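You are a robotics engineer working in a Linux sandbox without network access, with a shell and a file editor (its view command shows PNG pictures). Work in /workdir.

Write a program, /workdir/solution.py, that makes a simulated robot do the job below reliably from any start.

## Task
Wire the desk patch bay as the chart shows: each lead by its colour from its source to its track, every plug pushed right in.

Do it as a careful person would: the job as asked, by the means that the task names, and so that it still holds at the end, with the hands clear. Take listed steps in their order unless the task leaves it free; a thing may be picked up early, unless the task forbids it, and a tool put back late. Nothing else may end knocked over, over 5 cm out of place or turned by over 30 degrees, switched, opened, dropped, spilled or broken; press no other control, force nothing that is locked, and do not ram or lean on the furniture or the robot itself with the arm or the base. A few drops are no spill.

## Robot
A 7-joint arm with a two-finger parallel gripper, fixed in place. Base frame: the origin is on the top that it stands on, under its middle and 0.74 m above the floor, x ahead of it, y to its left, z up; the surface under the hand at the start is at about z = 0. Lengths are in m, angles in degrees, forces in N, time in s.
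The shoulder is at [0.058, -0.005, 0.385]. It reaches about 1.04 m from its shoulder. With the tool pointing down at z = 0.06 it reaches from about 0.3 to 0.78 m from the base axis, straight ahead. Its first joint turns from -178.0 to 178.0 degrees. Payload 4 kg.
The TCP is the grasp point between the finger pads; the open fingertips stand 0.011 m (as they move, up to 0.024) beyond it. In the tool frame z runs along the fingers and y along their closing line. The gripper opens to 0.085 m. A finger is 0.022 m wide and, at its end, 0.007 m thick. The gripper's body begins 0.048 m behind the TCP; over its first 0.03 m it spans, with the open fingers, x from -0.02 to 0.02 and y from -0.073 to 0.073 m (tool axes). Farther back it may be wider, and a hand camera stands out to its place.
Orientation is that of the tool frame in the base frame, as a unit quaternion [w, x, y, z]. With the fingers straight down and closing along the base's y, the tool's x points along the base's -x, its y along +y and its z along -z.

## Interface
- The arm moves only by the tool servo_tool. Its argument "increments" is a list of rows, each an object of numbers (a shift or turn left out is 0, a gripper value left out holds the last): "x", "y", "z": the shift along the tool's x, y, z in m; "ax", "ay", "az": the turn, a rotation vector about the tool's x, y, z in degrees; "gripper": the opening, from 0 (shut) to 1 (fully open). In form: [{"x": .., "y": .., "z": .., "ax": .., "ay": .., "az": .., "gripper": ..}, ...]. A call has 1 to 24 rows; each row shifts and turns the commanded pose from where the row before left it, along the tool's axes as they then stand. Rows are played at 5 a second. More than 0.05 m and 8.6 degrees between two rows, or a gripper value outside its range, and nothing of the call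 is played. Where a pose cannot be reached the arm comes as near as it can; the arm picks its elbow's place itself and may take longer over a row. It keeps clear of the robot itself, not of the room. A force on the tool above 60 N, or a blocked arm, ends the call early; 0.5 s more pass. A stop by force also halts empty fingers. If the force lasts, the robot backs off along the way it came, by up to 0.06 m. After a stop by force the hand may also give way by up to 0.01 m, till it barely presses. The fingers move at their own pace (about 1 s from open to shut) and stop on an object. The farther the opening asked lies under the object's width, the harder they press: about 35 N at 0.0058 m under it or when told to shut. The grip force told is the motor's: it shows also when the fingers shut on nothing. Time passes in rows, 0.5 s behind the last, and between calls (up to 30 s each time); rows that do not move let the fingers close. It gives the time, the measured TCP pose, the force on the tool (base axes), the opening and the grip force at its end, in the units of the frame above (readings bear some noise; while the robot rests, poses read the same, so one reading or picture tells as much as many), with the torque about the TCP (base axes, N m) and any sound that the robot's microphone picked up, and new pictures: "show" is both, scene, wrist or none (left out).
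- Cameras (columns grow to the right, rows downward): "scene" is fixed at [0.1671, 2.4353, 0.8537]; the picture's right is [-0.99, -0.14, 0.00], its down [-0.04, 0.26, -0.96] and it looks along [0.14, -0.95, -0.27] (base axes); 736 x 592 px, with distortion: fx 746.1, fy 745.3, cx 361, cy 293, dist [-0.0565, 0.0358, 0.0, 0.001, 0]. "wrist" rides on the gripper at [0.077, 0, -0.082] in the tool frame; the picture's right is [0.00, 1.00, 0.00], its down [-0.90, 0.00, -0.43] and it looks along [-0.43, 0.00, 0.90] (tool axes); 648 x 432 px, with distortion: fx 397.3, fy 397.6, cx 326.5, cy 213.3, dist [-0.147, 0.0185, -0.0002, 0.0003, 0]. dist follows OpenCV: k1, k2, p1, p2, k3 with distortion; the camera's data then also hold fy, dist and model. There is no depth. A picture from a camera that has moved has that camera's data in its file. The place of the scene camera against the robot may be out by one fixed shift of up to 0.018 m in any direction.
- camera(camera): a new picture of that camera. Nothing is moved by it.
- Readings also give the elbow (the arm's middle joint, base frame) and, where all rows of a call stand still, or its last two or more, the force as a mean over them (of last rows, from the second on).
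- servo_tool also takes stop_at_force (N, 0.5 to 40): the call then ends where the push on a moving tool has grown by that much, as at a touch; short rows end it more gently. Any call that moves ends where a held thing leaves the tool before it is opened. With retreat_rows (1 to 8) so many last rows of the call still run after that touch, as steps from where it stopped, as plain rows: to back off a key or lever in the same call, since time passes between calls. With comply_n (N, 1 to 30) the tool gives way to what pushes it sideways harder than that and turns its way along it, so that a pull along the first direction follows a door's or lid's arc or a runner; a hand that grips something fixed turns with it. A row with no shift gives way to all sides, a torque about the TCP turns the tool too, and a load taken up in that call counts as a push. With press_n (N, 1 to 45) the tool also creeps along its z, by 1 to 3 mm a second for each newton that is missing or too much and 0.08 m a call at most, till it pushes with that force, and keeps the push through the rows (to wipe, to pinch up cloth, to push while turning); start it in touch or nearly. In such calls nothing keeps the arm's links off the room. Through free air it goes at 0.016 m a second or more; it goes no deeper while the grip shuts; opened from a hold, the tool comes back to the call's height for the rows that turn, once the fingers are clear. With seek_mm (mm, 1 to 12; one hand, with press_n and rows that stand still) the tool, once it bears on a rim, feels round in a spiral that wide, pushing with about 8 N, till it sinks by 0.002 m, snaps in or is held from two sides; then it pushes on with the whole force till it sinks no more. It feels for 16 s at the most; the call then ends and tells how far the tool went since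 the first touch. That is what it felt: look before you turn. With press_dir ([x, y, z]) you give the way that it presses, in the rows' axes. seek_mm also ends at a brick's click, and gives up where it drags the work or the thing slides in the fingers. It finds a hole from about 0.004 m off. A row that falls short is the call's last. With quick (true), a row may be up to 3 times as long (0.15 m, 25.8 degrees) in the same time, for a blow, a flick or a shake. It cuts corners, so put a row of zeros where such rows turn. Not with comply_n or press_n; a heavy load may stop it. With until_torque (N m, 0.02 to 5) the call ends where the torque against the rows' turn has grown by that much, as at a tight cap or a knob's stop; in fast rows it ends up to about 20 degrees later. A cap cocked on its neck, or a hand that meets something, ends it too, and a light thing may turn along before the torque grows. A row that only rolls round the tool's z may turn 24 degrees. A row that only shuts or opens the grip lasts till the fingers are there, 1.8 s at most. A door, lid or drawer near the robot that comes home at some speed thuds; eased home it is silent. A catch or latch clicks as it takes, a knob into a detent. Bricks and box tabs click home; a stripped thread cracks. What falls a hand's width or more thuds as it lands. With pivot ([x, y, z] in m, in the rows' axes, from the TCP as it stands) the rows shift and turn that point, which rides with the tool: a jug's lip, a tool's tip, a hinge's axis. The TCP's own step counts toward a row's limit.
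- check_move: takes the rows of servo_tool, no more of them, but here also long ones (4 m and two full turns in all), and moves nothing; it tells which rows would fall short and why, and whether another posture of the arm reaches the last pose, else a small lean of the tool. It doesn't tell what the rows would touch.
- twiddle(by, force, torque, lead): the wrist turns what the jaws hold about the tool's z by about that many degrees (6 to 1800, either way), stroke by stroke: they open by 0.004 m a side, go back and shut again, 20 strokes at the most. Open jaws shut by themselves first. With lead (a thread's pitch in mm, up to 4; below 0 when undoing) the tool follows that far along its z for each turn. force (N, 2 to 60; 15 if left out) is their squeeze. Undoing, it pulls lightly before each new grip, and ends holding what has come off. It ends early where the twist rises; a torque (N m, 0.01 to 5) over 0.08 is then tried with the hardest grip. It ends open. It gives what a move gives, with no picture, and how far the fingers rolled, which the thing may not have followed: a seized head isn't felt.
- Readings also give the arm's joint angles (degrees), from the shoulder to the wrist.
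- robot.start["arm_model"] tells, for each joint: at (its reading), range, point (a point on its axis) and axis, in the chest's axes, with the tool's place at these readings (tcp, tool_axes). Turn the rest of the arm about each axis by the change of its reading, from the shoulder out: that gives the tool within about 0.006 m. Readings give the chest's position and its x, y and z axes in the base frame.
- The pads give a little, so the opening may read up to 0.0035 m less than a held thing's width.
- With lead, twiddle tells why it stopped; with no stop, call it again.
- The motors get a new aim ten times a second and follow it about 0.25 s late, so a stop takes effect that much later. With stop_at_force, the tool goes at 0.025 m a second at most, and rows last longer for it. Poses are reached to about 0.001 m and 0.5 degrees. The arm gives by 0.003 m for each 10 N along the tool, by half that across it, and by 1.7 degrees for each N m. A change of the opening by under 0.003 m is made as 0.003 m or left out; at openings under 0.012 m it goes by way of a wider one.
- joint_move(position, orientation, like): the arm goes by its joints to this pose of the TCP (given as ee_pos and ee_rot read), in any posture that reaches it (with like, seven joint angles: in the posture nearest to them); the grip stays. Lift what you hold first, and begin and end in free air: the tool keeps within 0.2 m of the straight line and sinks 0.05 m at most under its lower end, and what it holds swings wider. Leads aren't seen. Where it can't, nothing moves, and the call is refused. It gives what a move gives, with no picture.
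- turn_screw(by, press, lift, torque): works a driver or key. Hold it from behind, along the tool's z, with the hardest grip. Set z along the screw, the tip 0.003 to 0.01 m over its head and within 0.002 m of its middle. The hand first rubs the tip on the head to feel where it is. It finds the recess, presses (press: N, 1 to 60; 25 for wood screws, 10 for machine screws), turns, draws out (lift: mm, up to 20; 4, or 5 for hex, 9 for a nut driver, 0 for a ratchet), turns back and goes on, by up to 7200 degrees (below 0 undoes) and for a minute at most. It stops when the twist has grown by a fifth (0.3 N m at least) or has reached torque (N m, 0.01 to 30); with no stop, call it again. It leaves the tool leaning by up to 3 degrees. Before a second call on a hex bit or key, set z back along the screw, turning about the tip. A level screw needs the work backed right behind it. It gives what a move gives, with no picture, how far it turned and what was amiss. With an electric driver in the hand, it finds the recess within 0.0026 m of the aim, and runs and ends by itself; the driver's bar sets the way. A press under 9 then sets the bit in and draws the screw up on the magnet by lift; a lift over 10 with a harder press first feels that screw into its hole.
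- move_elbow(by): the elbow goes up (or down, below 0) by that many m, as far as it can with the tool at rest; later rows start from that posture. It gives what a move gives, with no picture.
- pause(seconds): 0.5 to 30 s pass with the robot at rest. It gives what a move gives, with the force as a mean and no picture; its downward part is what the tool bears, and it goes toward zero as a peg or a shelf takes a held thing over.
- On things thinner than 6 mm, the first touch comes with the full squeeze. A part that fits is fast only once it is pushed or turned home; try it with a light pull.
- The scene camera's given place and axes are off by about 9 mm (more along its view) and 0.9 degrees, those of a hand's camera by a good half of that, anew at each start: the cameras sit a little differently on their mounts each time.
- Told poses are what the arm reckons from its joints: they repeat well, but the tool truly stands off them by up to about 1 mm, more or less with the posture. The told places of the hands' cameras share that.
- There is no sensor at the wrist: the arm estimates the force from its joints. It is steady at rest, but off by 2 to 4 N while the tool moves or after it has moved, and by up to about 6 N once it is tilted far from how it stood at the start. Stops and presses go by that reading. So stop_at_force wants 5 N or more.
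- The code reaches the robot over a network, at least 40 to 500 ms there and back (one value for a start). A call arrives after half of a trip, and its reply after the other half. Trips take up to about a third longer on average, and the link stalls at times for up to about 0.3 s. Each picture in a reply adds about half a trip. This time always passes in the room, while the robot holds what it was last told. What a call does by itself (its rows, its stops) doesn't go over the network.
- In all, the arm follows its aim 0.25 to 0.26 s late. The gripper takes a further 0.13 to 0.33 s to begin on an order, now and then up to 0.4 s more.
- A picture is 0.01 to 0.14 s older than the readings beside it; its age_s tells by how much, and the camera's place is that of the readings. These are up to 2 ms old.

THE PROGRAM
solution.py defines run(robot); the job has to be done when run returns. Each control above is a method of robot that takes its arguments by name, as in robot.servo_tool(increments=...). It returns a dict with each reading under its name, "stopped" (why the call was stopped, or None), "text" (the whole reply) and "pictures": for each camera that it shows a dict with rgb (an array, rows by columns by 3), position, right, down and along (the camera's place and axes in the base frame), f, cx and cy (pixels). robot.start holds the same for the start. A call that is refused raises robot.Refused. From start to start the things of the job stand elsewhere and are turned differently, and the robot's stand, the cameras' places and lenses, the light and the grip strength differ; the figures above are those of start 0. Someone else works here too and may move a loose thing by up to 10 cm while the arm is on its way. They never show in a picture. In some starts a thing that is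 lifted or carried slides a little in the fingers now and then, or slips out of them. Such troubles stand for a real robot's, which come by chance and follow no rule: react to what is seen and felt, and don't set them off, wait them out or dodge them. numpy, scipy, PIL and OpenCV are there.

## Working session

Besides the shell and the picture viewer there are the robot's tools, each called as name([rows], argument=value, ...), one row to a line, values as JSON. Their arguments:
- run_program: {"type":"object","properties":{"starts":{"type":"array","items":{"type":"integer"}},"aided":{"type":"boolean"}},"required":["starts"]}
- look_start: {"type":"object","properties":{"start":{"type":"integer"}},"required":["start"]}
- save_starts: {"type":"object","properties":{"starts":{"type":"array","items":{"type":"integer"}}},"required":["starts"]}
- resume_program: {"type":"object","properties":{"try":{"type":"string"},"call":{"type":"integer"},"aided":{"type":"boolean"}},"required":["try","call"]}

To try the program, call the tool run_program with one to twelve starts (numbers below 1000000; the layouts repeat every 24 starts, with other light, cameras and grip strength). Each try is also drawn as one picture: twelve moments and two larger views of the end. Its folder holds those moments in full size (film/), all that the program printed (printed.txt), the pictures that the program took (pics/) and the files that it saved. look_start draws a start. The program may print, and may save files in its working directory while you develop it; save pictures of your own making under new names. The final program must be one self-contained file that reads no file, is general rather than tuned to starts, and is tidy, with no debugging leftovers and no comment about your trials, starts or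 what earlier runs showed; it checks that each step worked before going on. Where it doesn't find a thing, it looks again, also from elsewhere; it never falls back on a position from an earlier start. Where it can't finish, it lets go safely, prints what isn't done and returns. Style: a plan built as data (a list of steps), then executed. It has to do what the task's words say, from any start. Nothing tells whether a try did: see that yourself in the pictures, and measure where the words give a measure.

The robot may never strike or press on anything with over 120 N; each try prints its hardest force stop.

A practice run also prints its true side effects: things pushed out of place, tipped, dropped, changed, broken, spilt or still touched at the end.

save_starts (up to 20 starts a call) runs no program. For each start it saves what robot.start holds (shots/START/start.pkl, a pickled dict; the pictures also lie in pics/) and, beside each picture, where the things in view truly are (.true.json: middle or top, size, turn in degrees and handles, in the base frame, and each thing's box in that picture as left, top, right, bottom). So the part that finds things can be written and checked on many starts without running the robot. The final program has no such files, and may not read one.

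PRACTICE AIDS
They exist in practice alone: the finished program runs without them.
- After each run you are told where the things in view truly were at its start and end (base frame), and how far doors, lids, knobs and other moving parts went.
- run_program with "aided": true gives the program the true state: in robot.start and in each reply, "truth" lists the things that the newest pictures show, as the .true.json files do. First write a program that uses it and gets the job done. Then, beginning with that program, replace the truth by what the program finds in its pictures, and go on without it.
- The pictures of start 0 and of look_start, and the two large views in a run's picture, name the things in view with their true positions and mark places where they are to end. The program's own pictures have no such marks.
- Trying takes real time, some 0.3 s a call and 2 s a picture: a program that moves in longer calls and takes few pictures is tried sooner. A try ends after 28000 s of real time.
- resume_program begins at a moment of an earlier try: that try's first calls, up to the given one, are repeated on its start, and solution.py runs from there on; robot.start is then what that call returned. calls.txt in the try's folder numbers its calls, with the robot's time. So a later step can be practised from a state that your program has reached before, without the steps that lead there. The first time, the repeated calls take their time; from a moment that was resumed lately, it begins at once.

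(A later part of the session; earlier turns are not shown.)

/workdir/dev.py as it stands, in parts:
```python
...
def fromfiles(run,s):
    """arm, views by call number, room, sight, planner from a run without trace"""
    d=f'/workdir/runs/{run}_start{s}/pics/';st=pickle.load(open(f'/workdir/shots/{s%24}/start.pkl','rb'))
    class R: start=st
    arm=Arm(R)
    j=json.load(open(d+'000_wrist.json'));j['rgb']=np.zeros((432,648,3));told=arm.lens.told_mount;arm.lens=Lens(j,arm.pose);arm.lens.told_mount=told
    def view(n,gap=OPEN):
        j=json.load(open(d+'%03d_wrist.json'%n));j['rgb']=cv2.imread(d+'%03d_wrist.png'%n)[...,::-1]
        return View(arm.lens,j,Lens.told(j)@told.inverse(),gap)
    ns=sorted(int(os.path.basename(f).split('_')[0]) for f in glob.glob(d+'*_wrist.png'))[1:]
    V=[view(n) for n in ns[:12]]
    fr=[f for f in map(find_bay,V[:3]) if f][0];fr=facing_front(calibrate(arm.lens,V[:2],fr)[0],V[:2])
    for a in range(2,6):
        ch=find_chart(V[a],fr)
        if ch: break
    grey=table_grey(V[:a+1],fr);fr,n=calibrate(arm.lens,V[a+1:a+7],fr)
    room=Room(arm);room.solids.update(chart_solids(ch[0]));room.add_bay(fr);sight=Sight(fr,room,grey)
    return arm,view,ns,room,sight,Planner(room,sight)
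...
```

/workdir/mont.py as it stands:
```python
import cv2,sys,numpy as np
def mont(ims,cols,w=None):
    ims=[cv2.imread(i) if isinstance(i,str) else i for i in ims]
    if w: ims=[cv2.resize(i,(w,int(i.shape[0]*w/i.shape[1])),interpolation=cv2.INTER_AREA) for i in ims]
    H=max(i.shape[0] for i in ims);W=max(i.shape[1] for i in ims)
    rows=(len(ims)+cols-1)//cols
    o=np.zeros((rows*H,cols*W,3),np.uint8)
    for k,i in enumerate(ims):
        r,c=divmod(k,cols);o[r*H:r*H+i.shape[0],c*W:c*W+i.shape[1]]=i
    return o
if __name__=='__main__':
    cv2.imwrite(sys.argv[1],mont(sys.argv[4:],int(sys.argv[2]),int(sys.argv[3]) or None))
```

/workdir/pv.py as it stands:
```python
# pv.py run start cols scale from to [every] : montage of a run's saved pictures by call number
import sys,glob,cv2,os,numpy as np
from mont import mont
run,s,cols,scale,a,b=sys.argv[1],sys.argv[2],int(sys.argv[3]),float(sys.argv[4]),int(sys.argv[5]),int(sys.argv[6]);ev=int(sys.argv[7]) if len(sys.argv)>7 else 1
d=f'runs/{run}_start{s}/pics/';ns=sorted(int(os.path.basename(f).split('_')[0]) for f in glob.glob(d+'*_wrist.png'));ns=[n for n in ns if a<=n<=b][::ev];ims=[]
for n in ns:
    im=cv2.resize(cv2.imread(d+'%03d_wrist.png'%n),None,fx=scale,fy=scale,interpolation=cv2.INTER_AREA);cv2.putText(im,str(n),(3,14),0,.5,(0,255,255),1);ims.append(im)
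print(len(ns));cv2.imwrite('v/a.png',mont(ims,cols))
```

View /workdir/v/a.png

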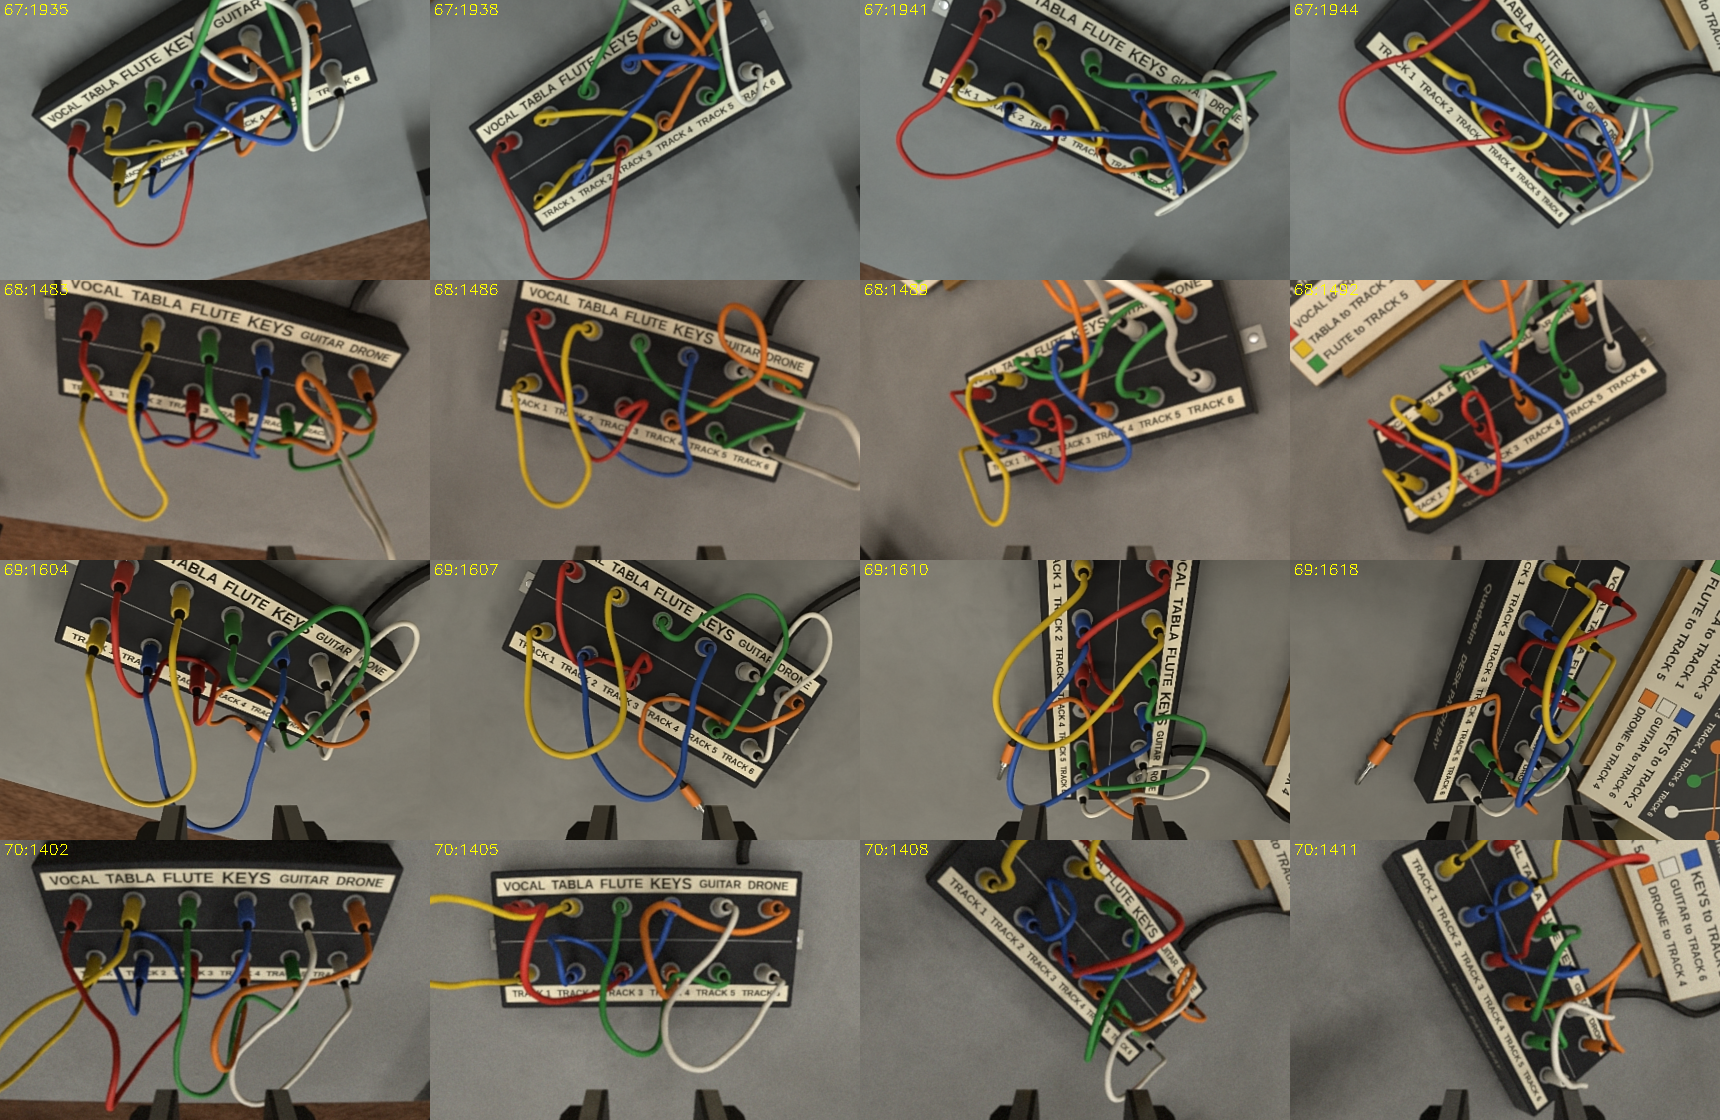

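View /workdir/v/b.png

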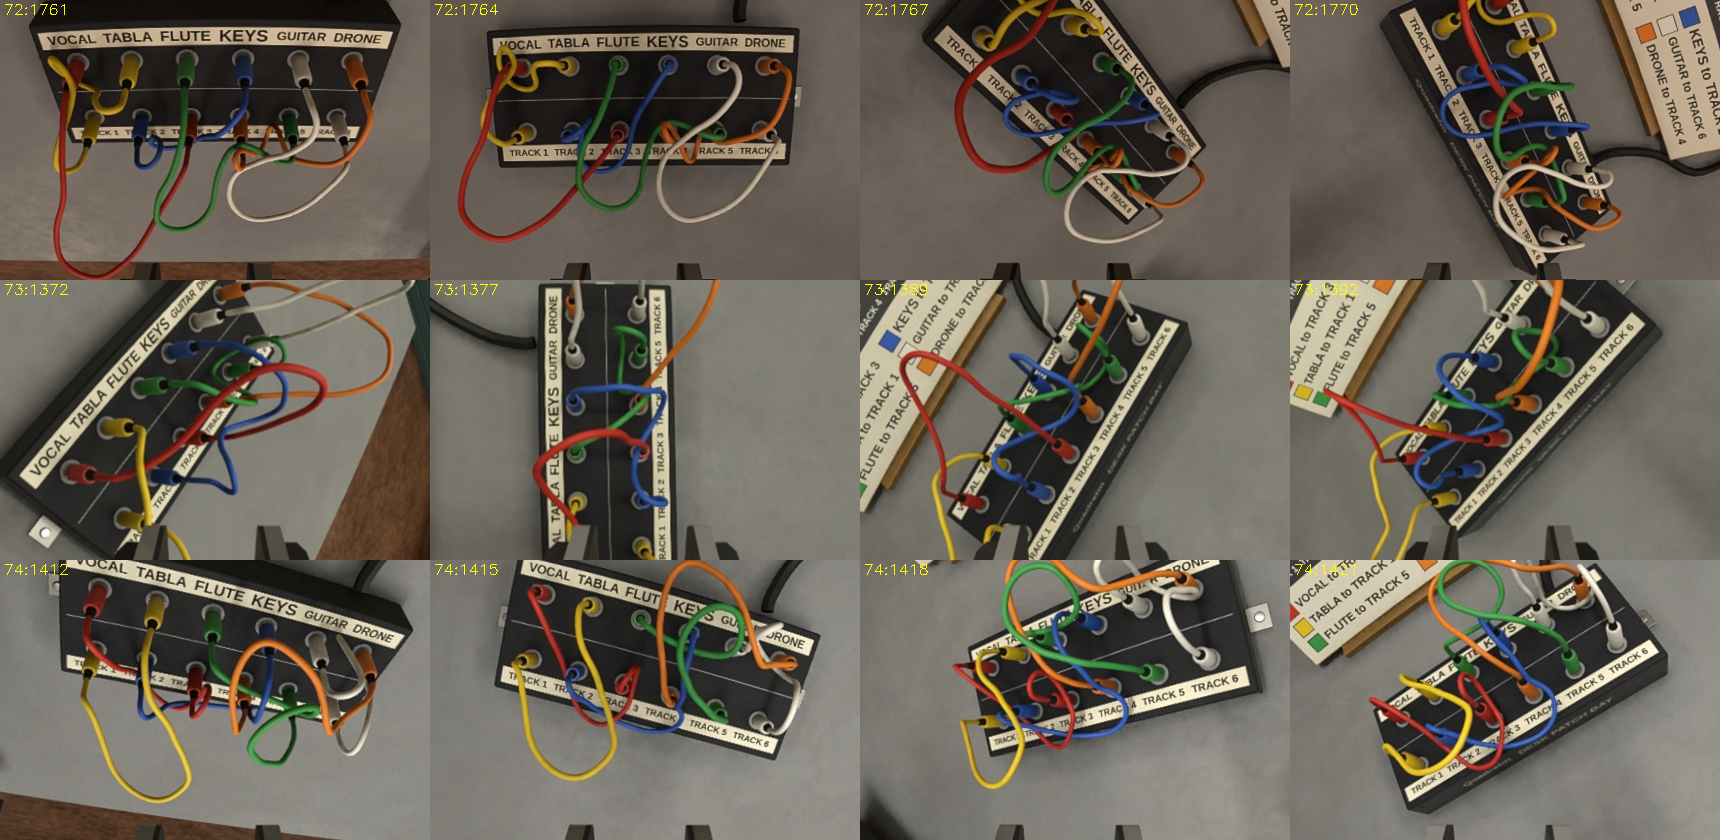

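```bash
cd /workdir && cat > t102.py <<'EOF'
from dev import *
ims=[]
d='runs/053_start66/pics/';ns=sorted(int(os.path.basename(f).split('_')[0]) for f in glob.glob(d+'*_wrist.png'))
for n in ns[-4:]:
    im=cv2.imread(d+'%03d_wrist.png'%n)[10:290,110:540].copy();cv2.putText(im,f'66:{n}',(3,14),0,.5,(0,255,255),1);ims.append(im)
cv2.imwrite('v/b.png',mont(ims,4))
EOF
timeout 30 python3 t102.py; cat runs/053_start66/printed.txt; python3 pv.py 058 69 7 0.38 370 640
```

```text
Setback: put in the second white plug: the fingers came down on something
36
```

View /workdir/v/a.png

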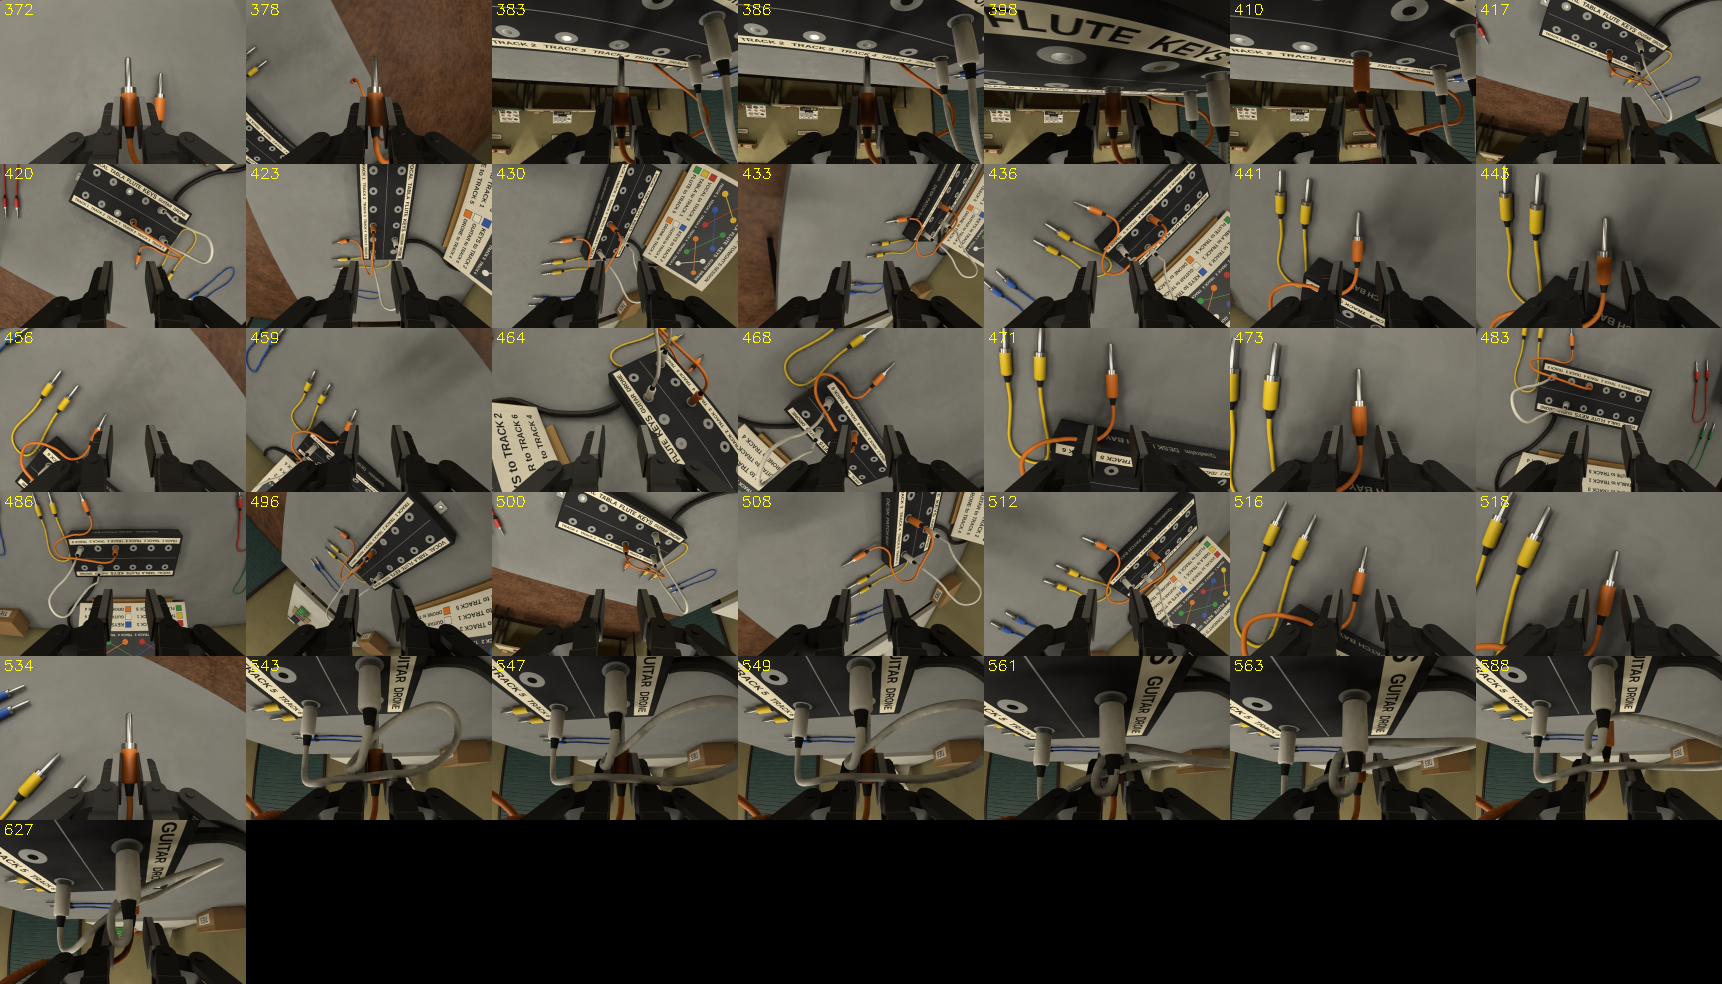

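View /workdir/v/b.png

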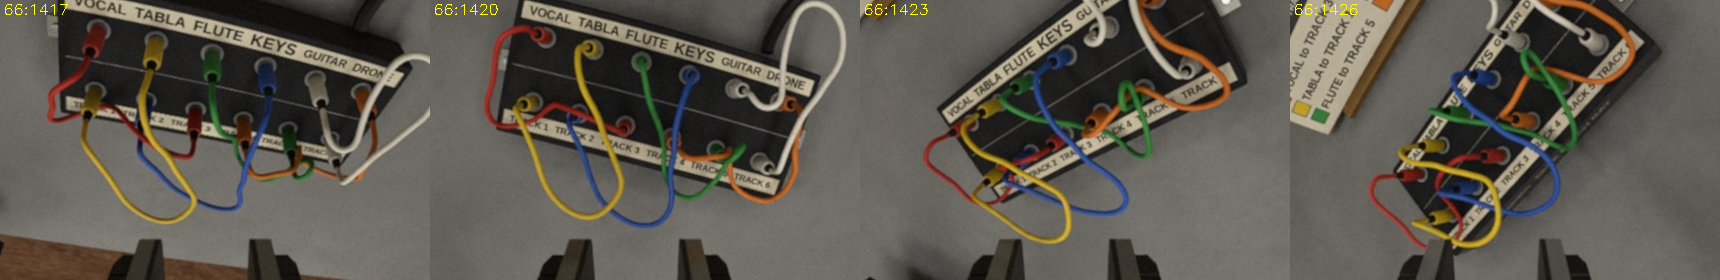

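```bash
cd /workdir && python3 pv.py 058 69 7 0.38 628 960 2
```

```text
26
```

View /workdir/v/a.png

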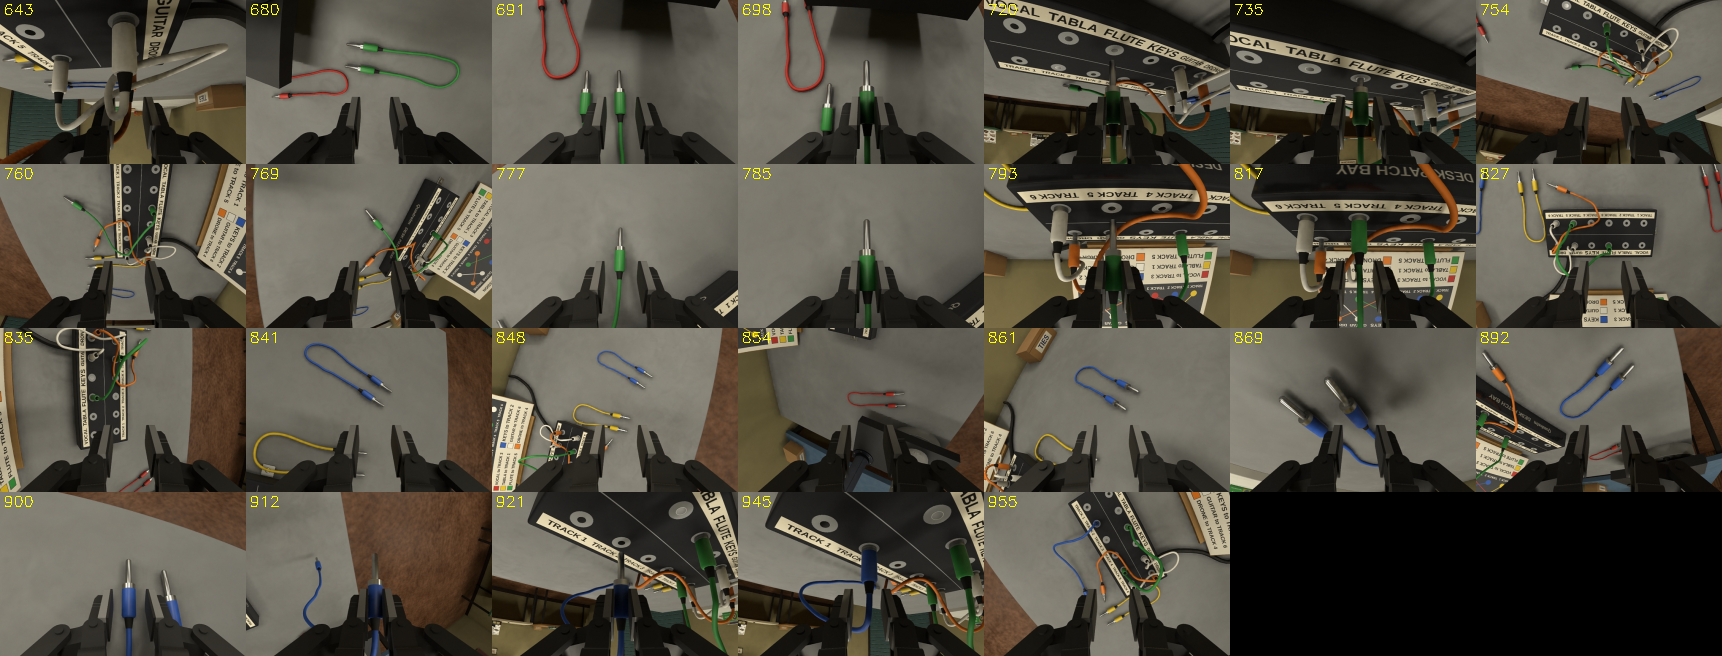

